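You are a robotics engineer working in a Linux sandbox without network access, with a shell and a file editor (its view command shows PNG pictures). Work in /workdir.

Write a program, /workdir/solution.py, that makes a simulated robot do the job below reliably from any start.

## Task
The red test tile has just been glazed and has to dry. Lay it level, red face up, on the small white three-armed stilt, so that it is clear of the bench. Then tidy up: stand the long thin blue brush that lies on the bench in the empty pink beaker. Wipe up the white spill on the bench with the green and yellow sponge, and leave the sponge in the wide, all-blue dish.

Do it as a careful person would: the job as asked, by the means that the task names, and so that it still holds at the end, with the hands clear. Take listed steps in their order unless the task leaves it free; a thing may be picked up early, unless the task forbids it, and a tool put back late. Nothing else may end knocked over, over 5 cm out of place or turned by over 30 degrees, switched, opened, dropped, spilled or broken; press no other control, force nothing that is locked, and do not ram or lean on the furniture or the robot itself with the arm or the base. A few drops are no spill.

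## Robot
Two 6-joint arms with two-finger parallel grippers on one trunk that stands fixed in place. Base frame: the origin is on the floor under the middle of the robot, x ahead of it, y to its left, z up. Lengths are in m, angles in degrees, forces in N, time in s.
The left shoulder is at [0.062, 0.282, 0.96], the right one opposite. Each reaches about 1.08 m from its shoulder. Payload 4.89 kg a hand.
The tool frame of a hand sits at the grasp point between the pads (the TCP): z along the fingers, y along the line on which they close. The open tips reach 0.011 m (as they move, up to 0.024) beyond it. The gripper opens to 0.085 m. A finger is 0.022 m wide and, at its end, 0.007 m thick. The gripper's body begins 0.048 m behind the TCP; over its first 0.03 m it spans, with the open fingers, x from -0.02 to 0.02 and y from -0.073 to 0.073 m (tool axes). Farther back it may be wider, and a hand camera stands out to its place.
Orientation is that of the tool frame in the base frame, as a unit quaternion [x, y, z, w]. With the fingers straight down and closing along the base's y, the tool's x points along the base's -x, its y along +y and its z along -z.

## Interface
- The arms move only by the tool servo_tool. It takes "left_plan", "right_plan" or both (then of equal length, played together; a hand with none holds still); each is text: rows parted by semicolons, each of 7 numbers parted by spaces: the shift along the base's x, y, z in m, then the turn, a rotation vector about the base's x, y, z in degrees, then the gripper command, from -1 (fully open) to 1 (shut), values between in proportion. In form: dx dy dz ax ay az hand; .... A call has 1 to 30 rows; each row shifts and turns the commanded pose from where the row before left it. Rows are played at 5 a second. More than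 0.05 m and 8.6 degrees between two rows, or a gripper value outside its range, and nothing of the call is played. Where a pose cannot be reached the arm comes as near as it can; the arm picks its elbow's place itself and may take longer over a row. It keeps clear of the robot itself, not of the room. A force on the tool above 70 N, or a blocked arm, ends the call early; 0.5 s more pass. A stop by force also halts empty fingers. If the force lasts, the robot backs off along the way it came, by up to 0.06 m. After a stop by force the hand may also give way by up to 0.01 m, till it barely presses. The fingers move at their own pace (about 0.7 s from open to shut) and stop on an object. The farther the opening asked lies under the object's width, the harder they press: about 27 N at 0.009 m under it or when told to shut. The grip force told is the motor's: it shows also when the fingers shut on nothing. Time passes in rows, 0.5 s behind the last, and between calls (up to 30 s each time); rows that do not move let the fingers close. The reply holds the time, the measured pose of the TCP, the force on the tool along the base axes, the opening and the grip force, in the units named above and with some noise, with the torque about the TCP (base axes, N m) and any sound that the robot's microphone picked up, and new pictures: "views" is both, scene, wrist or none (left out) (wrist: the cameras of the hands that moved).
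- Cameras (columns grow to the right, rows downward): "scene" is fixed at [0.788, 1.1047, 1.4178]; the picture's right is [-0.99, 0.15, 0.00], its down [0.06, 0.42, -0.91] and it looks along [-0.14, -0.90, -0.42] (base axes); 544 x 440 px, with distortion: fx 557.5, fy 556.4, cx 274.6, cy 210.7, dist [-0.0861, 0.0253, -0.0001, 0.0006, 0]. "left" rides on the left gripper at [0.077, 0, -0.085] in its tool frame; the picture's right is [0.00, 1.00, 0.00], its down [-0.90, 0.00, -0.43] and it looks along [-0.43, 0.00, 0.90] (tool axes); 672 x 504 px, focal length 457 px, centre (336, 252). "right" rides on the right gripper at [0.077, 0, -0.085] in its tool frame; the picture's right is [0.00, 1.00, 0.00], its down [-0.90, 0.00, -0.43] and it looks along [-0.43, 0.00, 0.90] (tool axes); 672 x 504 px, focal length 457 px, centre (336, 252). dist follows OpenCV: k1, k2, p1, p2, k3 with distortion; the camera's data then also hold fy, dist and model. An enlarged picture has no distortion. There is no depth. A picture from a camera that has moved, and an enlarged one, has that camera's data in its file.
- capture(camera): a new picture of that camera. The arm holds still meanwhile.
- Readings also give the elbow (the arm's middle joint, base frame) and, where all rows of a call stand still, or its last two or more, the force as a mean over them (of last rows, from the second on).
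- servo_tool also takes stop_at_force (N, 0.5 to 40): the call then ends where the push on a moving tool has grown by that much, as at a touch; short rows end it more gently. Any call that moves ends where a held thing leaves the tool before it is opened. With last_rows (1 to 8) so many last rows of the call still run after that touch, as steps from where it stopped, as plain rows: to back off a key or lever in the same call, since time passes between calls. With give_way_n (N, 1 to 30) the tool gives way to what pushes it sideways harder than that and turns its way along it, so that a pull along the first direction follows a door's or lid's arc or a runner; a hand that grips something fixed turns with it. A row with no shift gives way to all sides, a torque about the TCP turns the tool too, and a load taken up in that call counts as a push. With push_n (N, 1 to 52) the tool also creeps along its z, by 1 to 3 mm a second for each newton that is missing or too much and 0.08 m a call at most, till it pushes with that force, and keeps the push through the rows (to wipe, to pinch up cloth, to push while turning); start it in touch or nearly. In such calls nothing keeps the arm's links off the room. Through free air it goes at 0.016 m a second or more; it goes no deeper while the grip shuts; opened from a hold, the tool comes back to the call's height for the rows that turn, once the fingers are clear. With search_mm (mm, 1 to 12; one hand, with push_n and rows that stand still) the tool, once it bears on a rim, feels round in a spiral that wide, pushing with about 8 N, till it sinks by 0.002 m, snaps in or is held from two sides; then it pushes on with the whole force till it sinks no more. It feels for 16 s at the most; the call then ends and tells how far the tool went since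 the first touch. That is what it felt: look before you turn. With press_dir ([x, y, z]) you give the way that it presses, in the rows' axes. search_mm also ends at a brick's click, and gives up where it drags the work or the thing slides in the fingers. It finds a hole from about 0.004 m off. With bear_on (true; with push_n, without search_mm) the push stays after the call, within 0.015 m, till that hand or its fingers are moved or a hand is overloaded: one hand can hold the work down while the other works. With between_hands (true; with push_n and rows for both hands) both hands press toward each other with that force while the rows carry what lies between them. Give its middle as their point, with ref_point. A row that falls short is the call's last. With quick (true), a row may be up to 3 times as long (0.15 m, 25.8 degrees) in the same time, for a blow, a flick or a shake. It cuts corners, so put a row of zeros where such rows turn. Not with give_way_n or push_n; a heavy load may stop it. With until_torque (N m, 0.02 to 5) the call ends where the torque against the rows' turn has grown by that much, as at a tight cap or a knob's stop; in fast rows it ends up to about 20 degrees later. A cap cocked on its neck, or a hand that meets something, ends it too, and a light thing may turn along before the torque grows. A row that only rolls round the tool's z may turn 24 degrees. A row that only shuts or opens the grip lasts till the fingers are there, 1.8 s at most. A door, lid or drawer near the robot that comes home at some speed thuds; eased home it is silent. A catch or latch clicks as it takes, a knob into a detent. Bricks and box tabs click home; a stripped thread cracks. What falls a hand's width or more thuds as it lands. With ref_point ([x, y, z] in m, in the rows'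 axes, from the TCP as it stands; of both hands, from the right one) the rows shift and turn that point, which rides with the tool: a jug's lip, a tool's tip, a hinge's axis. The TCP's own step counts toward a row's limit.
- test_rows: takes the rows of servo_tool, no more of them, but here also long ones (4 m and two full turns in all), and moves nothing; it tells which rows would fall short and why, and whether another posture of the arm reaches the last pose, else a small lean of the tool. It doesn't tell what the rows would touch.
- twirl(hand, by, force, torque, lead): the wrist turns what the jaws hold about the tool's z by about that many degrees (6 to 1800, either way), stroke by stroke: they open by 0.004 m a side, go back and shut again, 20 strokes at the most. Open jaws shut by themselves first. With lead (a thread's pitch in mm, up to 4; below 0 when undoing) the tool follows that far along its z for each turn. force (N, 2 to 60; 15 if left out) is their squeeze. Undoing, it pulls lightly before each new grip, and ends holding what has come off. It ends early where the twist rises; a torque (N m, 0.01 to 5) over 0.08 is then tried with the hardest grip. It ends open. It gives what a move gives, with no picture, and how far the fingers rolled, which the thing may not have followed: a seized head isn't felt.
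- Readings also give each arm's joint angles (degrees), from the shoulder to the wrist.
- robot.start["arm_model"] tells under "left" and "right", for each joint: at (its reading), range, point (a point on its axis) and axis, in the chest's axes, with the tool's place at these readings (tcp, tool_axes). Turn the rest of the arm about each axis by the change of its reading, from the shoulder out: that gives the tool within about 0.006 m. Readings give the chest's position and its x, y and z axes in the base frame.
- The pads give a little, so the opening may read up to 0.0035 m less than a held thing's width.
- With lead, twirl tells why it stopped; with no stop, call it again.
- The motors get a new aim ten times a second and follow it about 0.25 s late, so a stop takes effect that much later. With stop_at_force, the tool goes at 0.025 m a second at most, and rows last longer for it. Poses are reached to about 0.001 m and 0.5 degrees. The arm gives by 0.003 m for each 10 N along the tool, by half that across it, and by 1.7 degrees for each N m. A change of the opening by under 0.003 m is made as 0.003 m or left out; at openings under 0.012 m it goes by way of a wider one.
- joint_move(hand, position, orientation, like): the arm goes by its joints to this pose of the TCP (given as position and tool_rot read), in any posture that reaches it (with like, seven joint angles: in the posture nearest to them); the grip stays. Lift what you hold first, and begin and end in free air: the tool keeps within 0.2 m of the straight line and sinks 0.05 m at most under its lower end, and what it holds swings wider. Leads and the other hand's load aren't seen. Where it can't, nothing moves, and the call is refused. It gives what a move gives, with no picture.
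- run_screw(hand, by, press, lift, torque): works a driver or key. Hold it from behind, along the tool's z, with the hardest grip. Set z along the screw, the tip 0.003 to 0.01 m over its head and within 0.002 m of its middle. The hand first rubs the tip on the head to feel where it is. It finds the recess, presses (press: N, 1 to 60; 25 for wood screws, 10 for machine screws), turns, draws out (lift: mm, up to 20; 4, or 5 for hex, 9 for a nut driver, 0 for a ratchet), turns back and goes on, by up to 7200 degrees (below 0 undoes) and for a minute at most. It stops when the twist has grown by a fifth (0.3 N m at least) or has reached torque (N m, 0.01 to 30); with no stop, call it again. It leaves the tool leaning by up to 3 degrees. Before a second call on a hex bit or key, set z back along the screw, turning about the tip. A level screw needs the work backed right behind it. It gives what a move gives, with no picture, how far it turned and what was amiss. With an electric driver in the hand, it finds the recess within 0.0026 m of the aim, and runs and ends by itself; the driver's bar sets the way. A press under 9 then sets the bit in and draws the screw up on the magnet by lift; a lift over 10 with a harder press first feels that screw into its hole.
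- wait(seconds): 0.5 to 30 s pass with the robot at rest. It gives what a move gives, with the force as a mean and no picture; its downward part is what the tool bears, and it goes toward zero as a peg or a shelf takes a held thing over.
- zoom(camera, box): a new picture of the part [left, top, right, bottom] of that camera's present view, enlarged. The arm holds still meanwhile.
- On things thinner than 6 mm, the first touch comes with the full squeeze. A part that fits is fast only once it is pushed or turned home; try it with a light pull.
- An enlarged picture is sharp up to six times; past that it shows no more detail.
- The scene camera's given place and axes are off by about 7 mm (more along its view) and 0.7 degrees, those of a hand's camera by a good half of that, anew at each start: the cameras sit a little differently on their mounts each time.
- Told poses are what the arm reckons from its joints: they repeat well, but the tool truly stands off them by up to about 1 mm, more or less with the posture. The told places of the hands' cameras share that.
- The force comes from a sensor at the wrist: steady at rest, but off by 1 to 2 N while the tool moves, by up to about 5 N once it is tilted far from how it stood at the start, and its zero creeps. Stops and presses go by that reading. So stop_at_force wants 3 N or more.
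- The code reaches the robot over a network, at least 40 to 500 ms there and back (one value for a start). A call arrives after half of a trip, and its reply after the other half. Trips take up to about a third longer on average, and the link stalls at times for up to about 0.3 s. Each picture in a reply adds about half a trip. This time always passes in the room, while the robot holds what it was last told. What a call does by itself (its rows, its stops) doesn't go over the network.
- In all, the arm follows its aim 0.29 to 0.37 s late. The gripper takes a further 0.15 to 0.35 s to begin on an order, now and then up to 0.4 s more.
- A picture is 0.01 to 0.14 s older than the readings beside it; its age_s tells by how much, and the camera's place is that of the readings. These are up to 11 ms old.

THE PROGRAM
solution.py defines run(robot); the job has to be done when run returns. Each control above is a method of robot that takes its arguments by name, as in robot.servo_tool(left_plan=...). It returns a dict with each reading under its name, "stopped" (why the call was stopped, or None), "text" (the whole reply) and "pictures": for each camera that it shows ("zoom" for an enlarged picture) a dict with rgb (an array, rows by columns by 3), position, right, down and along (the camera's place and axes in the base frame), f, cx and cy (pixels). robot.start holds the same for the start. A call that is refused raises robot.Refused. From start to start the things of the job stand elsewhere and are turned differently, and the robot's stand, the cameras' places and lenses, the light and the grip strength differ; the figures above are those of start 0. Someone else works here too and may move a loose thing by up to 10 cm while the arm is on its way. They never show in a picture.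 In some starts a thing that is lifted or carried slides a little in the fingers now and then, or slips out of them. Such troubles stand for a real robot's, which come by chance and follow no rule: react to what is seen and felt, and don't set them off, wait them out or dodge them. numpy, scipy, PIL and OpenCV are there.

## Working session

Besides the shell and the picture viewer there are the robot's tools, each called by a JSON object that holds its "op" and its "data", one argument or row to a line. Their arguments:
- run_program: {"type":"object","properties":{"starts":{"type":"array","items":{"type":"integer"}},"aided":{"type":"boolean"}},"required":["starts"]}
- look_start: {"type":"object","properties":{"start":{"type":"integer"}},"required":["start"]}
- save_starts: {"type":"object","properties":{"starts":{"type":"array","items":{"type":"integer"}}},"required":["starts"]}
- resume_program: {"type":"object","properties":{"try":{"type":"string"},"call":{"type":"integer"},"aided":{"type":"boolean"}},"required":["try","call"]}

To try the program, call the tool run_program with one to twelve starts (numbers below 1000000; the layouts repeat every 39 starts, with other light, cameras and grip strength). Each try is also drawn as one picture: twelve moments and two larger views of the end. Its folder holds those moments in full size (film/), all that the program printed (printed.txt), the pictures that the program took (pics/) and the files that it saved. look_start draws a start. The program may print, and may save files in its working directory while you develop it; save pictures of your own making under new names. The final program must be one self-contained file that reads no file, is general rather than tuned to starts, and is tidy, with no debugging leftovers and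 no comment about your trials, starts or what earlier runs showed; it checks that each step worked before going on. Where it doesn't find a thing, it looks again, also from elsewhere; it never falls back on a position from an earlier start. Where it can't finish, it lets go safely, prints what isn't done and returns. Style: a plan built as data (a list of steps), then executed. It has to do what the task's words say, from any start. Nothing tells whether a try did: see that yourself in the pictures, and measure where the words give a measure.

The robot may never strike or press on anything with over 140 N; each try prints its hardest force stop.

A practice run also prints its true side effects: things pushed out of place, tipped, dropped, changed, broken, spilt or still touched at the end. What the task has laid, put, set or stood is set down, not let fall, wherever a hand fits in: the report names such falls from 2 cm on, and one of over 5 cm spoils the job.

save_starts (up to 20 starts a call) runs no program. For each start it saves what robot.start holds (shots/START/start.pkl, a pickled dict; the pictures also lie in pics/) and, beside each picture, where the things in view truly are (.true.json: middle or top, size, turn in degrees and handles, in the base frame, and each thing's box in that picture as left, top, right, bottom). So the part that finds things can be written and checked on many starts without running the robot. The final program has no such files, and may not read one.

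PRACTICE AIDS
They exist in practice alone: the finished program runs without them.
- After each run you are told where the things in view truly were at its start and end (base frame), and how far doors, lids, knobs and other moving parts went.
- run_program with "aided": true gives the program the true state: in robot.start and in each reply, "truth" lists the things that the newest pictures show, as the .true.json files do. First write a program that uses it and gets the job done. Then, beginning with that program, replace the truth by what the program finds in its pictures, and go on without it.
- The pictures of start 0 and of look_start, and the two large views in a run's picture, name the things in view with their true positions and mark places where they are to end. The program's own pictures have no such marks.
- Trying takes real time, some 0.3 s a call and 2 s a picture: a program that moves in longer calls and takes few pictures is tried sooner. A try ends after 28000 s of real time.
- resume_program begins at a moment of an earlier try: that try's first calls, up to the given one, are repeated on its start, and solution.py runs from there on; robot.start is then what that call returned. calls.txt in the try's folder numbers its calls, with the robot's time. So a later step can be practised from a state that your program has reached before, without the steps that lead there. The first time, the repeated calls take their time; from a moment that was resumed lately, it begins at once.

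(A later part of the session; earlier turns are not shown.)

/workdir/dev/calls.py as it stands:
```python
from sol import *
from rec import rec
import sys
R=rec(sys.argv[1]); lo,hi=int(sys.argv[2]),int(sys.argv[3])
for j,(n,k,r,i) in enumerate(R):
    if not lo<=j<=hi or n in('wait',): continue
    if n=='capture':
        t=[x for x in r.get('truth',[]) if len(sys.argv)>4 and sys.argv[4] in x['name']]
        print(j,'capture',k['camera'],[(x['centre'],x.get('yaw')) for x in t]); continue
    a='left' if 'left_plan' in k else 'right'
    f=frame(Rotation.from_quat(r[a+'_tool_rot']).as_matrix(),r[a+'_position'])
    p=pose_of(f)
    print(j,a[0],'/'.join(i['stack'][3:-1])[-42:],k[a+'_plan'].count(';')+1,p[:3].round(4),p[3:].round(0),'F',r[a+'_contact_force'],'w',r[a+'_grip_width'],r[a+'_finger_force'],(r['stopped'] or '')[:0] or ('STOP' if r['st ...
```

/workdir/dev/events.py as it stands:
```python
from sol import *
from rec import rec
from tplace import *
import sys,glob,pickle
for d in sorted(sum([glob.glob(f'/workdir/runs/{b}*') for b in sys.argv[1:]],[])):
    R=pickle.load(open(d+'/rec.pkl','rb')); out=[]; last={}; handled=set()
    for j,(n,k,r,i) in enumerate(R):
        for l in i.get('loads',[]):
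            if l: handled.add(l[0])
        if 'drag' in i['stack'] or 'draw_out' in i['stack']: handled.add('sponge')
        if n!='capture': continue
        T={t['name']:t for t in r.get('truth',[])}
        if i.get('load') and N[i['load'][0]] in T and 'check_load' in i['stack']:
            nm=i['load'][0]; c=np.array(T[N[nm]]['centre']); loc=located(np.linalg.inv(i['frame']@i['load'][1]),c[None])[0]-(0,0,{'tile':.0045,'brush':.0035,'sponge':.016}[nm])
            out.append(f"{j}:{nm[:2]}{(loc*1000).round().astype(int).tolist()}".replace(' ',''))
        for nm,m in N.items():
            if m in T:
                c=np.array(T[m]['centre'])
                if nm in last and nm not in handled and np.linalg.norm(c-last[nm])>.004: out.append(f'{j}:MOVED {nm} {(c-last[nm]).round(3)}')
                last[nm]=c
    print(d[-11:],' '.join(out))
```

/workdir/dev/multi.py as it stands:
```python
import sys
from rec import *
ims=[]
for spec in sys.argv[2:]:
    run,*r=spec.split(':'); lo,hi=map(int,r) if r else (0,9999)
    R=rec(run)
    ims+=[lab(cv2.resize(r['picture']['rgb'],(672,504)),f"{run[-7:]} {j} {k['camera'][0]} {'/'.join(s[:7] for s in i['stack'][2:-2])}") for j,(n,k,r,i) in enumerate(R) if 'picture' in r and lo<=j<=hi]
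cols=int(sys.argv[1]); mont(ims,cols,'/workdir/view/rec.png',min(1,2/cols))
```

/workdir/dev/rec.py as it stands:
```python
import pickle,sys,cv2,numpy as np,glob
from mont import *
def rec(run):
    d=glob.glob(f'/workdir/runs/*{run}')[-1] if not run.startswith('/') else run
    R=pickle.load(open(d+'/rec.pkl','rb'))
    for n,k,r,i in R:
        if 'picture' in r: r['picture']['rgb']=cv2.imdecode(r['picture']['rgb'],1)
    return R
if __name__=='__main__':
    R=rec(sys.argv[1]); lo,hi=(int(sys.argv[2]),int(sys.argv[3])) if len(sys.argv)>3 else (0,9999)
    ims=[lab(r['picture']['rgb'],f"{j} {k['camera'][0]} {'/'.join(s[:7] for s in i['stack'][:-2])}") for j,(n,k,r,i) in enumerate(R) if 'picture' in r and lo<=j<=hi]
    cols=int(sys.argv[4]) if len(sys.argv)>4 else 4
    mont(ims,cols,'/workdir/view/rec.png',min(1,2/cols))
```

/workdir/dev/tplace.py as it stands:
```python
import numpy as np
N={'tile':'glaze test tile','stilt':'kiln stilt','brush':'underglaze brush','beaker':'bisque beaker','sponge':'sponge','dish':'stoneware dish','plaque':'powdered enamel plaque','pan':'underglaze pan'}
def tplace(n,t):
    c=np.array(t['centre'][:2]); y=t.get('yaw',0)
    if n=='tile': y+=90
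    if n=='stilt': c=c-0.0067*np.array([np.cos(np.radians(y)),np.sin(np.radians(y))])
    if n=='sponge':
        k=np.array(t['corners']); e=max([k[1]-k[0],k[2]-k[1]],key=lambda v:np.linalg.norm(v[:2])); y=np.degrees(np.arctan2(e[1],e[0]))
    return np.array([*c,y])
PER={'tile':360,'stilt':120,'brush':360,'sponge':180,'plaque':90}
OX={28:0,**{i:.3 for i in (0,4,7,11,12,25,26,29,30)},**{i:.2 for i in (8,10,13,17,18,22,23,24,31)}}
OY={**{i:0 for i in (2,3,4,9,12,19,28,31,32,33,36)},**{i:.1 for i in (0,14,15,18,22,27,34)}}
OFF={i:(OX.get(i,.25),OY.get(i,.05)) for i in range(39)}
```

{"op": "run_program", "data": {
  "starts": [234,244,250,253,255,257,259,260,261,262,271,272],
  "aided": true
}}

```text
start 234: the program ran to its end; ended at 342 s after 198 calls; force stops 0; side effects: none; picture: runs/018_start234/film.png
truly, at the start (base frame, m): glaze test tile middle [0.669, 0.079, 0.884], turned -122.0 degrees; kiln stilt middle [0.834, 0.019, 0.884], turned 128.0 degrees; underglaze brush middle [0.853, 0.349, 0.884], turned -7.0 degrees; bisque beaker middle [0.732, 0.555, 0.932], turned -137.0 degrees; sponge middle [0.947, 0.136, 0.897]; stoneware dish middle [0.89, -0.378, 0.895], turned -172.0 degrees; powdered enamel plaque middle [0.714, 0.28, 0.882], turned -80.0 degrees
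truly, at the end (base frame, m): glaze test tile middle [0.84, 0.013, 0.892], turned -135.0 degrees; kiln stilt middle [0.834, 0.019, 0.884], turned 128.0 degrees; underglaze brush middle [0.757, 0.55, 0.974], turned -14.0 degrees; bisque beaker middle [0.732, 0.555, 0.932], turned -137.0 degrees; sponge middle [0.888, -0.377, 0.907]; stoneware dish middle [0.89, -0.378, 0.895], turned -172.0 degrees
truly, parts that move: clay extruder ram slides from 0 (shut) to 75 (open) mm: -0 at the start, -0 to -0 on the way, -0 at the end; clay bench stamps drawer slides from 0 (shut) to 317 (open) mm: 0 at the start, 0 to 0 on the way, 0 at the end; clay extruder lever turns from 0 (shut) to 70 (open) degrees: -0 at the start, -0 to -0 on the way, -0 at the end; tile press lever turns from 0 (shut) to 70 (open) degrees: -0 at the start, -0 to -0 on the way, -0 at the end; tile press ram slides from 0 (shut) to 60 (open) mm: -0 at the start, -0 to -0 on the way, -0 at the end; clay bench tests drawer slides from 0 (shut) to 317 (open) mm: 0 at the start, 0 to 0 on the way, 0 at the end; banding wheel top turns from 0 (shut) to 360 (open) degrees: -0 at the start, -0 to -0 on the way, -0 at the end; clay bench sponges drawer slides from 0 (shut) to 317 (open) mm: 0 at the start, 0 to 0 on the way, 0 at the end

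start 244: the program ran to its end; ended at 333 s after 182 calls; force stops 0; side effects: none; picture: runs/018_start244/film.png
truly, at the start (base frame, m): glaze test tile middle [0.588, 0.113, 0.884], turned -89.0 degrees; kiln stilt middle [0.651, 0.292, 0.884], turned -162.0 degrees; underglaze brush middle [0.775, 0.265, 0.884], turned -57.0 degrees; bisque beaker middle [0.544, 0.515, 0.932], turned 60.0 degrees; sponge middle [0.842, 0.111, 0.896]; stoneware dish middle [0.791, -0.391, 0.895], turned -129.0 degrees; powdered enamel plaque middle [0.58, 0.256, 0.882], turned -80.0 degrees
truly, at the end (base frame, m): glaze test tile middle [0.658, 0.295, 0.892], turned 15.0 degrees; kiln stilt middle [0.651, 0.292, 0.884], turned -162.0 degrees; underglaze brush middle [0.56, 0.496, 0.973], turned -46.0 degrees; bisque beaker middle [0.544, 0.515, 0.932], turned 60.0 degrees; sponge middle [0.793, -0.39, 0.907]; stoneware dish middle [0.791, -0.391, 0.895], turned -129.0 degrees; clay slug middle [0.58, -0.5, 0.902], turned -90.0 degrees
truly, parts that move: clay extruder ram slides from 0 (shut) to 75 (open) mm: -0 at the start, -0 to -0 on the way, -0 at the end; clay extruder lever turns from 0 (shut) to 70 (open) degrees: -0 at the start, -0 to -0 on the way, -0 at the end; tile press lever turns from 0 (shut) to 70 (open) degrees: -0 at the start, -0 to -0 on the way, -0 at the end; clay bench stamps drawer slides from 0 (shut) to 317 (open) mm: 0 at the start, 0 to 0 on the way, 0 at the end; tile press ram slides from 0 (shut) to 60 (open) mm: -0 at the start, -0 to -0 on the way, -0 at the end; pug mill lid turns from 0 (shut) to 100 (open) degrees: -0 at the start, -0 to -0 on the way, -0 at the end; banding wheel top turns from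 0 (shut) to 360 (open) degrees: -0 at the start, -0 to -0 on the way, -0 at the end; pug mill power switch turns from 0 (shut) to 50 (open) degrees: -0 at the start, -0 to -0 on the way, -0 at the end

start 250: the program ran to its end; ended at 344 s after 191 calls; force stops 0; side effects: none; picture: runs/018_start250/film.png
truly, at the start (base frame, m): glaze test tile middle [0.663, -0.057, 0.884], turned -42.0 degrees; kiln stilt middle [0.868, 0.28, 0.884], turned 51.0 degrees; underglaze brush middle [0.844, 0.138, 0.884], turned -63.0 degrees; bisque beaker middle [0.798, 0.426, 0.932], turned -1.0 degrees; sponge middle [0.895, -0.034, 0.896]; stoneware dish middle [0.846, -0.36, 0.895], turned -151.0 degrees; powdered enamel plaque middle [0.671, 0.23, 0.882], turned -80.0 degrees
truly, at the end (base frame, m): glaze test tile middle [0.866, 0.274, 0.892], turned -60.0 degrees; underglaze brush middle [0.801, 0.401, 0.973], turned -90.0 degrees; bisque beaker middle [0.798, 0.426, 0.932], turned -1.0 degrees; sponge middle [0.847, -0.361, 0.907]; stoneware dish middle [0.846, -0.36, 0.895], turned -151.0 degrees; clay slug middle [0.63, -0.5, 0.902], turned -90.0 degrees
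truly, parts that move: clay extruder ram slides from 0 (shut) to 75 (open) mm: -0 at the start, -0 to -0 on the way, -0 at the end; clay extruder lever turns from 0 (shut) to 70 (open) degrees: -0 at the start, -0 to -0 on the way, -0 at the end; clay bench stamps drawer slides from 0 (shut) to 317 (open) mm: 0 at the start, 0 to 0 on the way, 0 at the end; tile press lever turns from 0 (shut) to 70 (open) degrees: -0 at the start, -0 to -0 on the way, -0 at the end; tile press ram slides from 0 (shut) to 60 (open) mm: -0 at the start, -0 to -0 on the way, -0 at the end; pug mill lid turns from 0 (shut) to 100 (open) degrees: -0 at the start, -0 to -0 on the way, -0 at the end; banding wheel top turns from 0 (shut) to 360 (open) degrees: -0 at the start, -0 to -0 on the way, -0 at the end

start 253: the program ran to its end; ended at 341 s after 201 calls; force stops 0; side effects: bisque beaker was pushed out of place; picture: runs/018_start253/film.png
truly, at the start (base frame, m): glaze test tile middle [0.844, -0.068, 0.884], turned -43.0 degrees; kiln stilt middle [0.625, 0.063, 0.884], turned -120.0 degrees; underglaze brush middle [0.921, 0.219, 0.884], turned -162.0 degrees; bisque beaker middle [0.694, 0.349, 0.932], turned 19.0 degrees; sponge middle [1.038, -0.044, 0.896]; stoneware dish middle [0.98, -0.326, 0.895], turned -176.0 degrees; underglaze pan middle [0.735, -0.38, 0.89], turned -90.0 degrees
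truly, at the end (base frame, m): glaze test tile middle [0.629, 0.069, 0.892], turned -31.0 degrees; kiln stilt middle [0.625, 0.063, 0.884], turned -120.0 degrees; underglaze brush middle [0.714, 0.263, 0.972], turned -107.0 degrees; bisque beaker middle [0.723, 0.288, 0.932], turned 67.0 degrees; sponge middle [0.981, -0.324, 0.907]; stoneware dish middle [0.98, -0.326, 0.895], turned -176.0 degrees; clay slug middle [0.63, -0.55, 0.902], turned -90.0 degrees
truly, parts that move: clay extruder ram slides from 0 (shut) to 75 (open) mm: -0 at the start, -0 to -0 on the way, -0 at the end; clay extruder lever turns from 0 (shut) to 70 (open) degrees: -0 at the start, -0 to -0 on the way, -0 at the end; clay bench stamps drawer slides from 0 (shut) to 317 (open) mm: 0 at the start, 0 to 0 on the way, 0 at the end; tile press lever turns from 0 (shut) to 70 (open) degrees: -0 at the start, -0 to -0 on the way, -0 at the end; tile press ram slides from 0 (shut) to 60 (open) mm: -0 at the start, -0 to -0 on the way, -0 at the end; pug mill lid turns from 0 (shut) to 100 (open) degrees: -0 at the start, -0 to -0 on the way, -0 at the end; clay bench cloths drawer slides from 0 (shut) to 317 (open) mm: 0 at the start, 0 to 0 on the way, 0 at the end; banding wheel top turns from 0 (shut) to 360 (open) degrees: -0 at the start, -0 to -0 on the way, -0 at the end

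start 255: the program ran to its end; ended at 316 s after 187 calls; force stops 0; side effects: none; picture: runs/018_start255/film.png
truly, at the start (base frame, m): glaze test tile middle [0.702, 0.088, 0.884], turned 100.0 degrees; kiln stilt middle [0.607, 0.174, 0.884], turned 163.0 degrees; underglaze brush middle [0.872, 0.307, 0.884], turned 10.0 degrees; bisque beaker middle [0.773, 0.408, 0.932], turned 101.0 degrees; sponge middle [0.939, -0.013, 0.896]; stoneware dish middle [0.851, -0.37, 0.895], turned -90.0 degrees; powdered enamel plaque middle [0.691, 0.23, 0.882], turned -80.0 degrees
truly, at the end (base frame, m): glaze test tile middle [0.616, 0.172, 0.892], turned 30.0 degrees; kiln stilt middle [0.607, 0.174, 0.884], turned 163.0 degrees; underglaze brush middle [0.777, 0.382, 0.973], turned -88.0 degrees; bisque beaker middle [0.773, 0.408, 0.932], turned 101.0 degrees; sponge middle [0.851, -0.371, 0.907]; stoneware dish middle [0.851, -0.37, 0.895], turned -90.0 degrees; clay slug middle [0.63, -0.5, 0.902], turned -90.0 degrees
truly, parts that move: clay extruder ram slides from 0 (shut) to 75 (open) mm: -0 at the start, -0 to -0 on the way, -0 at the end; clay extruder lever turns from 0 (shut) to 70 (open) degrees: -0 at the start, -0 to -0 on the way, -0 at the end; clay bench stamps drawer slides from 0 (shut) to 317 (open) mm: 0 at the start, 0 to 0 on the way, 0 at the end; tile press lever turns from 0 (shut) to 70 (open) degrees: -0 at the start, -0 to -0 on the way, -0 at the end; tile press ram slides from 0 (shut) to 60 (open) mm: -0 at the start, -0 to -0 on the way, -0 at the end; pug mill lid turns from 0 (shut) to 100 (open) degrees: -0 at the start, -0 to -0 on the way, -0 at the end; banding wheel top turns from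 0 (shut) to 360 (open) degrees: -0 at the start, -0 to -0 on the way, -0 at the end; clay bench cloths drawer slides from 0 (shut) to 317 (open) mm: 0 at the start, 0 to 0 on the way, 0 at the end

start 257: the program ran to its end; ended at 310 s after 181 calls; force stops 0; side effects: none; picture: runs/018_start257/film.png
truly, at the start (base frame, m): glaze test tile middle [0.562, 0.156, 0.884], turned -63.0 degrees; kiln stilt middle [0.56, -0.019, 0.884], turned 9.0 degrees; underglaze brush middle [0.724, 0.163, 0.884], turned 175.0 degrees; bisque beaker middle [0.685, 0.43, 0.932], turned -169.0 degrees; sponge middle [0.905, -0.005, 0.896]; stoneware dish middle [0.752, -0.46, 0.895], turned 174.0 degrees; powdered enamel plaque middle [0.616, 0.23, 0.882], turned -80.0 degrees
truly, at the end (base frame, m): glaze test tile middle [0.553, -0.018, 0.892], turned -75.0 degrees; underglaze brush middle [0.676, 0.406, 0.973], turned -104.0 degrees; bisque beaker middle [0.685, 0.43, 0.932], turned -169.0 degrees; sponge middle [0.751, -0.462, 0.907]; stoneware dish middle [0.752, -0.46, 0.895], turned 174.0 degrees; clay slug middle [0.58, -0.5, 0.902], turned -90.0 degrees
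truly, parts that move: clay extruder ram slides from 0 (shut) to 75 (open) mm: -0 at the start, -0 to -0 on the way, -0 at the end; clay extruder lever turns from 0 (shut) to 70 (open) degrees: -0 at the start, -0 to -0 on the way, -0 at the end; tile press lever turns from 0 (shut) to 70 (open) degrees: -0 at the start, -0 to -0 on the way, -0 at the end; clay bench stamps drawer slides from 0 (shut) to 317 (open) mm: 0 at the start, 0 to 0 on the way, 0 at the end; tile press ram slides from 0 (shut) to 60 (open) mm: -0 at the start, -0 to -0 on the way, -0 at the end; pug mill lid turns from 0 (shut) to 100 (open) degrees: -0 at the start, -0 to -0 on the way, -0 at the end; banding wheel top turns from 0 (shut) to 360 (open) degrees: -0 at the start, -0 to -0 on the way, -0 at the end; clay bench sponges drawer slides from 0 (shut) to 317 (open) mm: 0 at the start, 0 to 0 on the way, 0 at the end

start 259: the program ran to its end; ended at 330 s after 194 calls; force stops 0; side effects: none; picture: runs/018_start259/film.png
truly, at the start (base frame, m): glaze test tile middle [0.733, 0.036, 0.884], turned -10.0 degrees; kiln stilt middle [0.647, 0.337, 0.884], turned -65.0 degrees; underglaze brush middle [0.877, 0.188, 0.884], turned -86.0 degrees; bisque beaker middle [0.83, 0.454, 0.932], turned 172.0 degrees; sponge middle [1.007, 0.011, 0.896]; stoneware dish middle [0.895, -0.383, 0.895], turned -79.0 degrees; powdered enamel plaque middle [0.714, 0.23, 0.882], turned -80.0 degrees
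truly, at the end (base frame, m): glaze test tile middle [0.644, 0.344, 0.892], turned -15.0 degrees; underglaze brush middle [0.852, 0.441, 0.973], turned -31.0 degrees; bisque beaker middle [0.83, 0.454, 0.932], turned 172.0 degrees; sponge middle [0.895, -0.383, 0.907]; stoneware dish middle [0.895, -0.383, 0.895], turned -79.0 degrees
truly, parts that move: clay extruder ram slides from 0 (shut) to 75 (open) mm: -0 at the start, -0 to -0 on the way, -0 at the end; clay bench stamps drawer slides from 0 (shut) to 317 (open) mm: 0 at the start, 0 to 0 on the way, 0 at the end; clay extruder lever turns from 0 (shut) to 70 (open) degrees: -0 at the start, -0 to -0 on the way, -0 at the end; tile press lever turns from 0 (shut) to 70 (open) degrees: -0 at the start, -0 to -0 on the way, -0 at the end; tile press ram slides from 0 (shut) to 60 (open) mm: -0 at the start, -0 to -0 on the way, -0 at the end; banding wheel top turns from 0 (shut) to 360 (open) degrees: -0 at the start, -0 to -0 on the way, -0 at the end; clay bench cloths drawer slides from 0 (shut) to 317 (open) mm: 0 at the start, 0 to 0 on the way, 0 at the end; clay bench sponges drawer slides from 0 (shut) to 317 (open) mm: 0 at the start, 0 to 0 on the way, 0 at the end

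start 260: the program ran to its end; ended at 316 s after 189 calls; force stops 0; side effects: none; picture: runs/018_start260/film.png
truly, at the start (base frame, m): glaze test tile middle [0.648, -0.055, 0.884], turned -49.0 degrees; kiln stilt middle [0.893, 0.22, 0.884], turned -67.0 degrees; underglaze brush middle [0.82, 0.009, 0.884], turned 49.0 degrees; bisque beaker middle [0.917, 0.469, 0.932], turned -165.0 degrees; sponge middle [1.0, 0.017, 0.896]; stoneware dish middle [0.854, -0.454, 0.895], turned 8.0 degrees
truly, at the end (base frame, m): glaze test tile middle [0.889, 0.23, 0.892], turned -45.0 degrees; underglaze brush middle [0.929, 0.494, 0.974], turned 49.0 degrees; bisque beaker middle [0.917, 0.469, 0.932], turned -165.0 degrees; sponge middle [0.852, -0.453, 0.907]; stoneware dish middle [0.854, -0.454, 0.895], turned 8.0 degrees
truly, parts that move: clay extruder ram slides from 0 (shut) to 75 (open) mm: -0 at the start, -0 to -0 on the way, -0 at the end; clay bench stamps drawer slides from 0 (shut) to 317 (open) mm: 0 at the start, 0 to 0 on the way, 0 at the end; clay extruder lever turns from 0 (shut) to 70 (open) degrees: -0 at the start, -0 to -0 on the way, -0 at the end; tile press lever turns from 0 (shut) to 70 (open) degrees: -0 at the start, -0 to -0 on the way, -0 at the end; tile press ram slides from 0 (shut) to 60 (open) mm: -0 at the start, -0 to -0 on the way, -0 at the end; banding wheel top turns from 0 (shut) to 360 (open) degrees: -0 at the start, -0 to -0 on the way, -0 at the end; clay bench cloths drawer slides from 0 (shut) to 317 (open) mm: 0 at the start, 0 to 0 on the way, 0 at the end; clay bench tools drawer slides from 0 (shut) to 317 (open) mm: 0 at the start, 0 to 0 on the way, 0 at the end

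start 261: the program ran to its end; ended at 952 s after 385 calls; force stops 0; side effects: clay sponge tipped; clay sponge was laid on the spill, not wiped over it; picture: runs/018_start261/film.png
truly, at the start (base frame, m): glaze test tile middle [0.659, 0.106, 0.884], turned 66.0 degrees; kiln stilt middle [0.806, 0.301, 0.884], turned -178.0 degrees; underglaze brush middle [0.916, 0.269, 0.884], turned 75.0 degrees; bisque beaker middle [0.727, 0.402, 0.932], turned 58.0 degrees; sponge middle [1.027, 0.073, 0.896]; stoneware dish middle [0.834, -0.326, 0.895], turned -89.0 degrees
truly, at the end (base frame, m): glaze test tile middle [0.812, 0.301, 0.892], turned 89.0 degrees; underglaze brush middle [0.729, 0.377, 0.974], turned -88.0 degrees; bisque beaker middle [0.727, 0.402, 0.932], turned 58.0 degrees; sponge middle [0.988, 0.039, 0.927]; stoneware dish middle [0.834, -0.326, 0.895], turned -89.0 degrees; tile press ram middle [1.015, 0.2, 1.009], slid to -0.0 (shut 0.0, open 0.06); tile press lever middle [0.993, 0.158, 1.233], turned to -0.0 degrees (shut 0.0, open 70.0); powdered enamel plaque middle [0.689, 0.28, 0.882], turned -80.0 degrees; clay bench cloths drawer middle [0.756, 0.221, 0.76], slid to 0.0 (shut 0.0, open 0.317); clay extruder lever middle [1.001, -0.122, 1.328], turned to -0.0 degrees (shut 0.0, open 70.0); clay slug middle [0.63, -0.45, 0.902], turned -90.0 degrees; underglaze pan middle [0.719, -0.28, 0.89], turned -90.0 degrees; banding wheel top middle [1.02, 0.47, 0.96], turned to -0.0 degrees (shut 0.0, open 360.0); clay bench tools drawer middle [0.756, 0.221, 0.65], slid to 0.0 (shut 0.0, open 0.317); clay bench stamps drawer middle [0.756, -0.221, 0.76], slid to 0.0 (shut 0.0, open 0.317)
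truly, parts that move: clay extruder ram slides from 0 (shut) to 75 (open) mm: -0 at the start, -0 to -0 on the way, -0 at the end; clay extruder lever turns from 0 (shut) to 70 (open) degrees: -0 at the start, -0 to -0 on the way, -0 at the end; clay bench stamps drawer slides from 0 (shut) to 317 (open) mm: 0 at the start, 0 to 0 on the way, 0 at the end; tile press lever turns from 0 (shut) to 70 (open) degrees: -0 at the start, -0 to -0 on the way, -0 at the end; tile press ram slides from 0 (shut) to 60 (open) mm: -0 at the start, -0 to -0 on the way, -0 at the end; banding wheel top turns from 0 (shut) to 360 (open) degrees: -0 at the start, -0 to -0 on the way, -0 at the end; clay bench sponges drawer slides from 0 (shut) to 317 (open) mm: 0 at the start, 0 to 0 on the way, 0 at the end; clay bench cloths drawer slides from 0 (shut) to 317 (open) mm: 0 at the start, 0 to 0 on the way, 0 at the end
RuntimeError: dev time limit

start 262: the program ran to its end; ended at 950 s after 383 calls; force stops 0; side effects: clay sponge was laid on the spill, not wiped over it; picture: runs/018_start262/film.png
truly, at the start (base frame, m): glaze test tile middle [0.415, -0.012, 0.884], turned -159.0 degrees; kiln stilt middle [0.344, 0.071, 0.884], turned 77.0 degrees; underglaze brush middle [0.548, 0.124, 0.884], turned 69.0 degrees; bisque beaker middle [0.452, 0.448, 0.932], turned 86.0 degrees; sponge middle [0.852, -0.023, 0.896]; stoneware dish middle [0.62, -0.34, 0.895], turned 4.0 degrees; clay extruder ram middle [0.76, -0.18, 1.156], slid to -0.0 (shut 0.0, open 0.075); clay extruder lever middle [0.751, -0.222, 1.328], turned to -0.0 degrees (shut 0.0, open 70.0); tile press lever middle [0.743, 0.058, 1.233], turned to -0.0 degrees (shut 0.0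, open 70.0); powdered enamel plaque middle [0.45, 0.18, 0.882], turned -80.0 degrees; underglaze pan middle [0.48, -0.38, 0.89], turned -90.0 degrees; tile press ram middle [0.765, 0.1, 1.009], slid to -0.0 (shut 0.0, open 0.06)
truly, at the end (base frame, m): glaze test tile middle [0.345, 0.063, 0.892], turned -180.0 degrees; underglaze brush middle [0.441, 0.471, 0.973], turned 119.0 degrees; bisque beaker middle [0.452, 0.448, 0.932], turned 86.0 degrees; sponge middle [0.851, -0.025, 0.896]; stoneware dish middle [0.62, -0.34, 0.895], turned 4.0 degrees; tile press ram middle [0.765, 0.1, 1.009], slid to -0.0 (shut 0.0, open 0.06); clay extruder ram middle [0.76, -0.18, 1.156], slid to -0.0 (shut 0.0, open 0.075); tile press lever middle [0.743, 0.058, 1.233], turned to -0.0 degrees (shut 0.0, open 70.0); clay slug middle [0.38, -0.55, 0.902], turned -90.0 degrees; clay extruder lever middle [0.751, -0.222, 1.328], turned to -0.0 degrees (shut 0.0, open 70.0); underglaze pan middle [0.48, -0.38, 0.89], turned -90.0 degrees; powdered enamel plaque middle [0.45, 0.18, 0.882], turned -80.0 degrees; clay scrap middle [0.45, -0.65, 0.907], turned -90.0 degrees; banding wheel top middle [0.77, 0.37, 0.96], turned to -0.0 degrees (shut 0.0, open 360.0); banding wheel middle [0.77, 0.37, 0.915], turned -90.0 degrees
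truly, parts that move: clay extruder ram slides from 0 (shut) to 75 (open) mm: -0 at the start, -0 to -0 on the way, -0 at the end; clay extruder lever turns from 0 (shut) to 70 (open) degrees: -0 at the start, -0 to -0 on the way, -0 at the end; tile press lever turns from 0 (shut) to 70 (open) degrees: -0 at the start, -0 to -0 on the way, -0 at the end; tile press ram slides from 0 (shut) to 60 (open) mm: -0 at the start, -0 to -0 on the way, -0 at the end; pug mill lid turns from 0 (shut) to 100 (open) degrees: -0 at the start, -0 to -0 on the way, -0 at the end; banding wheel top turns from 0 (shut) to 360 (open) degrees: -0 at the start, -0 to -0 on the way, -0 at the end; clay bench cloths drawer slides from 0 (shut) to 317 (open) mm: 0 at the start, 0 to 0 on the way, 0 at the end; clay bench tools drawer slides from 0 (shut) to 317 (open) mm: 0 at the start, 0 to 0 on the way, 0 at the end
RuntimeError: dev time limit

start 271: the program ran to its end; ended at 380 s after 204 calls; force stops 0; side effects: none; picture: runs/018_start271/film.png
truly, at the start (base frame, m): glaze test tile middle [0.765, 0.159, 0.884], turned -113.0 degrees; kiln stilt middle [0.696, 0.067, 0.884], turned 89.0 degrees; underglaze brush middle [0.856, 0.001, 0.884], turned -78.0 degrees; bisque beaker middle [0.669, 0.331, 0.932], turned 33.0 degrees; sponge middle [1.031, 0.015, 0.896]; stoneware dish middle [0.754, -0.456, 0.895], turned -81.0 degrees; powdered enamel plaque middle [0.664, 0.23, 0.882], turned -80.0 degrees
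truly, at the end (base frame, m): glaze test tile middle [0.695, 0.06, 0.892], turned -120.0 degrees; underglaze brush middle [0.663, 0.305, 0.973], turned -106.0 degrees; bisque beaker middle [0.669, 0.331, 0.932], turned 33.0 degrees; sponge middle [0.754, -0.455, 0.907]; stoneware dish middle [0.754, -0.456, 0.895], turned -81.0 degrees; clay slug middle [0.63, -0.5, 0.902], turned -90.0 degrees
truly, parts that move: clay extruder ram slides from 0 (shut) to 75 (open) mm: -0 at the start, -0 to -0 on the way, -0 at the end; clay extruder lever turns from 0 (shut) to 70 (open) degrees: -0 at the start, -0 to -0 on the way, -0 at the end; clay bench stamps drawer slides from 0 (shut) to 317 (open) mm: 0 at the start, 0 to 0 on the way, 0 at the end; tile press lever turns from 0 (shut) to 70 (open) degrees: -0 at the start, -0 to -0 on the way, -0 at the end; tile press ram slides from 0 (shut) to 60 (open) mm: -0 at the start, -0 to -0 on the way, -0 at the end; pug mill lid turns from 0 (shut) to 100 (open) degrees: -0 at the start, -0 to -0 on the way, -0 at the end; banding wheel top turns from 0 (shut) to 360 (open) degrees: -0 at the start, -0 to -0 on the way, -0 at the end

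start 272: the program ran to its end; ended at 377 s after 231 calls; force stops 0; side effects: none; picture: runs/018_start272/film.png
truly, at the start (base frame, m): glaze test tile middle [0.588, 0.078, 0.884], turned 142.0 degrees; kiln stilt middle [0.749, 0.192, 0.884], turned -125.0 degrees; underglaze brush middle [0.867, 0.34, 0.884], turned -124.0 degrees; bisque beaker middle [0.736, 0.325, 0.932], turned -24.0 degrees; sponge middle [0.973, 0.008, 0.896]; stoneware dish middle [0.85, -0.455, 0.895], turned 180.0 degrees
truly, at the end (base frame, m): glaze test tile middle [0.754, 0.197, 0.892], turned 15.0 degrees; underglaze brush middle [0.867, 0.34, 0.884], turned -124.0 degrees; bisque beaker middle [0.801, 0.347, 0.932], turned -35.0 degrees; sponge middle [0.849, -0.455, 0.907]; stoneware dish middle [0.85, -0.455, 0.895], turned 180.0 degrees; clay slug middle [0.63, -0.5, 0.902], turned -90.0 degrees
truly, parts that move: clay extruder ram slides from 0 (shut) to 75 (open) mm: -0 at the start, -0 to -0 on the way, -0 at the end; clay extruder lever turns from 0 (shut) to 70 (open) degrees: -0 at the start, -0 to -0 on the way, -0 at the end; clay bench stamps drawer slides from 0 (shut) to 317 (open) mm: 0 at the start, 0 to 0 on the way, 0 at the end; tile press lever turns from 0 (shut) to 70 (open) degrees: -0 at the start, -0 to -0 on the way, -0 at the end; tile press ram slides from 0 (shut) to 60 (open) mm: -0 at the start, -0 to -0 on the way, -0 at the end; pug mill lid turns from 0 (shut) to 100 (open) degrees: -0 at the start, -0 to -0 on the way, -0 at the end; banding wheel top turns from 0 (shut) to 360 (open) degrees: -0 at the start, -0 to -0 on the way, -0 at the end; clay bench cloths drawer slides from 0 (shut) to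 317 (open) mm: 0 at the start, 0 to 0 on the way, 0 at the end
```

```bash
cd /workdir/dev; python events.py 018 | cut -c1-230; for s in 253 272 261 262; do echo == $s; grep "Trouble\|STOP\|SOUND\|Not done\|blue\|Error" ../runs/018_start$s/log.txt | cut -c1-130 | head -8; done; python calls.py 018_start253 76 125 beaker | cut -c1-135
```

```text
18_start234 50:MOVED tile [ 0.052 -0.017  0.   ] 66:ti[0,1,0] 72:ti[0,1,0] 99:br[0,-1,0] 105:br[-1,0,0] 161:sp[-1,-2,-5] 165:sp[-1,-1,-5] 187:sp[-1,-2,-5]
18_start244 56:ti[-1,-2,0] 63:ti[0,-2,0] 89:br[0,1,0] 97:br[0,1,0] 145:sp[2,0,-5] 149:sp[2,0,-6] 171:sp[1,0,-6]
18_start250 60:ti[3,0,0] 67:ti[4,0,0] 94:br[0,0,0] 101:br[1,-1,0] 154:sp[3,0,-5] 158:sp[3,0,-5] 180:sp[2,0,-5]
18_start253 60:ti[1,0,0] 68:ti[0,-1,0] 84:MOVED beaker [ 0.012 -0.084  0.   ] 97:br[1,1,0] 102:MOVED beaker [0.017 0.023 0.   ] 108:br[0,0,0] 163:sp[3,-1,-5] 167:sp[3,0,-6] 190:sp[2,-1,-6]
18_start255 59:ti[1,0,0] 66:ti[0,0,0] 95:br[-2,0,0] 103:br[-3,0,0] 150:sp[3,1,-6] 154:sp[3,0,-7] 176:sp[3,1,-6]
18_start257 56:ti[3,1,0] 62:ti[2,1,0] 89:br[0,-1,0] 96:br[0,0,1] 143:sp[2,0,-5] 147:sp[2,0,-5] 170:sp[3,0,-6]
18_start259 50:MOVED tile [-0.053  0.009  0.   ] 66:ti[-3,1,-1] 72:ti[-2,0,0] 99:br[1,1,1] 105:br[1,1,0] 155:sp[-1,-1,-5] 160:sp[-1,0,-4] 183:sp[-1,0,-5]
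18_start260 60:ti[5,1,0] 67:ti[6,1,0] 94:br[4,1,0] 100:br[4,2,-1] 148:sp[-3,0,-6] 152:sp[-3,-1,-6] 178:sp[-3,-1,-7]
18_start261 58:ti[2,-1,0] 65:ti[1,0,0] 92:br[-7,-1,0] 99:br[-7,-1,2]
18_start262 57:ti[2,1,0] 63:ti[2,1,-4] 90:br[1,1,0] 96:br[0,0,0]
18_start271 59:ti[-1,0,0] 65:ti[-1,0,-1] 85:MOVED brush [0.021 0.094 0.   ] 105:br[2,-1,1] 112:br[2,-1,0] 167:sp[3,-1,-5] 171:sp[3,-1,-5] 193:sp[3,-1,-5]
18_start272 47:MOVED beaker [0.065 0.022 0.   ] 59:ti[-1,0,0] 66:ti[1,-1,0] 82:MOVED beaker [0.006 0.002 0.003] 85:MOVED beaker [-0.006 -0.002 -0.003] 193:sp[-2,0,-5] 197:sp[-2,0,-5] 219:sp[-1,0,-5]
== 253
[119] blue 168
== 272
[92] Trouble: the brush is out of reach.
[100] Trouble: the brush is out of reach.
[108] Trouble: the brush is out of reach.
[116] Trouble: the brush is out of reach.
[124] Trouble: the brush is out of reach.
[132] Trouble: the brush is out of reach.
[140] Trouble: the brush is out of reach.
[148] Trouble: the brush is out of reach.
== 261
[110] blue 256
[130] STOPPED stopped in row 14 (left hand): the held thing left the tool; the commanded pose is now the measured one ['carry_out'
[164] Trouble: the sponge is no longer where it was.
[212] Trouble: the sponge is no longer where it was.
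[258] Trouble: the sponge is no longer where it was.
[284] STOPPED stopped in row 11 (left hand): the held thing left the tool; the commanded pose is now the measured one ['carry_out'
[290] Trouble: the sponge is out of reach.
[365] Trouble: no good grip on the sponge was found.
== 262
[108] blue 161
[131] STOPPED stopped in row 14 (left hand): the held thing left the tool; the commanded pose is now the measured one ['carry_out'
[146] STOPPED stopped in row 12 (left hand): the held thing left the tool; the commanded pose is now the measured one ['carry_out'
[161] STOPPED stopped in row 12 (left hand): the held thing left the tool; the commanded pose is now the measured one ['carry_out'
[174] STOPPED stopped in row 14 (left hand): the held thing left the tool; the commanded pose is now the measured one ['carry_out'
[189] STOPPED stopped in row 11 (left hand): the held thing left the tool; the commanded pose is now the measured one ['carry_out'
[202] STOPPED stopped in row 13 (left hand): the held thing left the tool; the commanded pose is now the measured one ['carry_out'
[216] STOPPED stopped in row 14 (left hand): the held thing left the tool; the commanded pose is now the measured one ['carry_out'
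77 capture right [([0.694, 0.349, 0.932], 19.0)]
78 r view_of/travel/go/move/glide 12 [0.6029 0.0647 0.9732] [-0. 20.  0.] F [-0.2, 1.6, -0.7] w 0.0852 0.0 
80 capture right [([0.694, 0.349, 0.932], 19.0)]
81 r rom_near/view_of/travel/park/go/move/glide 17 [ 0.3799 -0.4703  1.2504] [-0.  0. -0.] F [-0.7, 0.7, -0.5] w 0.0852 0.0 
82 l iew_from_near/view_of/travel/go/move/glide 17 [0.9001 0.2111 0.9761] [18. 15.  0.] F [-0.5, -0.8, 0.3] w 0.0852 0.0 
84 capture left [([0.706, 0.265, 0.932], 20.0)]
85 l hold/pick/set_opening 3 [0.8998 0.2114 0.9765] [18. 15. -0.] F [-0.3, -0.6, 0.5] w 0.026 0.1 
86 r hold/pick/travel/park/go/move/glide 1 [ 0.3804 -0.4705  1.2503] [-0. -0. -0.] F [-0.3, 1.0, 0.5] w 0.0852 0.0 
87 l hold/pick/travel/go/move/glide 2 [0.8874 0.2066 0.9275] [18.  0. -0.] F [0.4, -0.1, -0.1] w 0.026 0.1 
89 capture left [([0.706, 0.265, 0.932], 20.0)]
90 l hold/pick/move/glide 1 [0.8877 0.2069 0.9274] [18. -0.  0.] F [-0.2, 0.5, -0.5] w 0.026 0.2 
91 l hold/pick/reach_down/touch/glide 5 [0.8865 0.2071 0.9073] [18.  0. -0.] F [-0.1, 0.1, 0.2] w 0.026 0.0 
92 l hold/pick/reach_down/touch/glide 7 [0.8869 0.2075 0.9041] [18.  0. -0.] F [-0.8, 0.1, 0.2] w 0.0264 0.3 STOP
93 l hold/pick/reach_down/move/glide 1 [0.8875 0.2069 0.9052] [18. -0.  0.] F [0.0, -0.1, 0.2] w 0.026 0.1 
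94 l hold/pick/set_opening 3 [0.8871 0.2065 0.9053] [18. -0.  0.] F [-0.6, 0.1, 0.6] w 0.0072 24.0 
95 l hold/pick/move/glide 6 [0.887  0.2065 0.93  ] [18. -0.  0.] F [-0.5, -0.3, -1.0] w 0.0072 24.4 
97 capture left [([0.706, 0.265, 0.932], 20.0)]
98 l iew_from_near/view_of/travel/go/move/glide 8 [0.7367 0.2069 0.9792] [18. -0.  0.] F [0.1, -0.4, -0.3] w 0.0072 24.1 
99 l iew_from_near/view_of/travel/go/move/glide 12 [0.7892 0.3563 1.0343] [ 47. -29.   6.] F [-0.1, -0.8, -1.1] w 0.0072 23.7 
100 l iew_from_near/view_of/travel/go/move/glide 9 [0.7165 0.4364 1.0503] [ 75. -40.   0.] F [0.9, -1.6, -0.6] w 0.0072 23.6 
102 capture left [([0.723, 0.288, 0.932], 67.0)]
103 l iew_from_near/view_of/travel/go/move/glide 4 [0.7489 0.3731 1.0502] [ 75. -41.  -0.] F [0.8, -0.3, -0.8] w 0.0072 23.2 
105 capture left [([0.723, 0.288, 0.932], 67.0)]
106 l lower/travel/go/move/glide 7 [0.7204 0.2746 1.1511] [ 75. -70.   0.] F [3.3, -2.1, 0.5] w 0.0072 24.1 
108 capture left [([0.723, 0.288, 0.932], 67.0)]
109 l lower/move/glide 1 [0.7196 0.2742 1.1499] [ 75. -70.   0.] F [3.8, -2.5, -0.3] w 0.0072 24.0 
110 l lower/touch/glide 23 [0.7194 0.2743 1.0349] [ 75. -71.  -0.] F [3.2, -2.9, -0.3] w 0.0072 23.7 
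111 l lower/touch/glide 14 [0.7206 0.2737 1.0216] [ 75. -70.   0.] F [3.3, -3.3, 1.3] w 0.0072 23.7 STOP
112 l lower/set_opening 3 [0.7206 0.2737 1.0216] [ 75. -70.   0.] F [3.0, -3.3, 1.0] w 0.0292 0.1 
113 l lower/move/glide 12 [0.7551 0.4006 1.0697] [ 75. -71.   0.] F [2.3, -2.9, -0.7] w 0.0292 0.1 
114 l lower/set_opening 3 [0.7552 0.4006 1.0695] [ 75. -71.   0.] F [2.2, -3.0, -0.8] w 0.0852 0.1 
115 l look_at/view_of/travel/go/move/glide 2 [0.7558 0.4009 1.1194] [ 75. -70.   0.] F [2.9, -3.2, 0.5] w 0.0852 0.1 
116 l look_at/view_of/travel/go/move/glide 10 [0.7657 0.3548 1.1361] [ 60. -10.   0.] F [-0.4, 0.7, -1.1] w 0.0852 0.0 
118 capture left [([0.723, 0.288, 0.932], 67.0)]
119 l ee_stain/view_of/travel/park/go/move/glide 11 [0.3788 0.4693 1.2493] [-0.  1. -0.] F [0.2, 0.4, -0.3] w 0.0852 0.0 
120 r see_stain/view_of/travel/go/move/glide 12 [ 0.7458 -0.2495  1.0623] [-60. -10.  -0.] F [-0.3, 0.3, 1.1] w 0.0852 0.1 
122 capture right [([0.723, 0.288, 0.932], 67.0)]
123 l /look_at/view_of/travel/park/go/move/glide 1 [0.381  0.4701 1.2509] [-0. -0. -0.] F [-0.5, -0.6, -0.1] w 0.0852 0.1 
124 r check/look_at/view_of/travel/go/move/glide 14 [ 0.9466 -0.3431  1.0498] [-150.  -25.    0.] F [0.1, 0.7, 0.0] w 0.0852 0.0 
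```

```bash
cd /workdir/dev; python calls.py 018_start272 38 48 beaker | cut -c1-120; python calls.py 018_start272 76 92 beaker | cut -c1-135; python multi.py 4 018_start272:80:92 018_start261:124:165  018_start262:124:150
```

```text
38 capture left [([0.736, 0.325, 0.932], -24.0)]
39 l travel/go/move/glide 10 [0.7094 0.4322 1.2001] [-60. -25.  -0.] F [0.6, -0.8, 0.0] w 0.0853 0.1 
41 capture left [([0.736, 0.325, 0.932], -24.0)]
42 l travel/go/move/glide 10 [0.8528 0.5654 1.1395] [-30.  20.   0.] F [-0.5, -0.6, -0.3] w 0.0853 0.0 
44 capture left [([0.736, 0.325, 0.932], -24.0)]
45 l iew_from_near/view_of/travel/go/move/glide 15 [0.6043 0.0949 0.9851] [ 52. -15.   0.] F [-0.1, 1.1, 0.0] w 0.0853 0
47 capture left [([0.801, 0.347, 0.932], -36.0)]
48 l hold/pick/set_opening 3 [0.6044 0.0951 0.985 ] [ 52. -15.   0.] F [0.0, 0.8, 0.1] w 0.0704 0.1 
76 l view_of/travel/go/move/glide 15 [0.7327 0.1796 0.9734] [30. 20. -0.] F [0.2, -1.1, -0.3] w 0.0853 0.1 
78 capture left [([0.801, 0.347, 0.932], -36.0)]
79 l iew_from_near/view_of/travel/go/move/glide 4 [0.8266 0.2426 1.0617] [18. 14. -1.] F [-0.6, -1.0, -0.3] w 0.0853 0.1 
80 l iew_from_near/view_of/travel/go/move/glide 4 [0.8617 0.3374 0.9871] [36.  6.  1.] F [0.5, 0.2, 13.9] w 0.0849 0.1 
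82 capture left [([0.807, 0.349, 0.935], -34.0)]
83 l d/pick/locate/view_of/travel/go/move/glide 14 [0.8004 0.4523 1.0577] [-60.  20.  -0.] F [-0.5, -0.2, -0.1] w 0.0853 0.0 
85 capture left [([0.801, 0.347, 0.932], -35.0)]
86 l check/look_at/view_of/travel/go/move/glide 8 [0.7725 0.3017 1.1362] [-30. -10.   0.] F [-0.1, 0.1, 0.0] w 0.0853 0.0 
88 capture left [([0.801, 0.347, 0.932], -35.0)]
89 l check/look_at/view_of/travel/go/move/glide 8 [0.8894 0.4395 1.0344] [-60.  20.  -0.] F [-0.4, 0.4, 0.1] w 0.0853 0.0 
91 capture left [([0.801, 0.347, 0.932], -35.0)]
```

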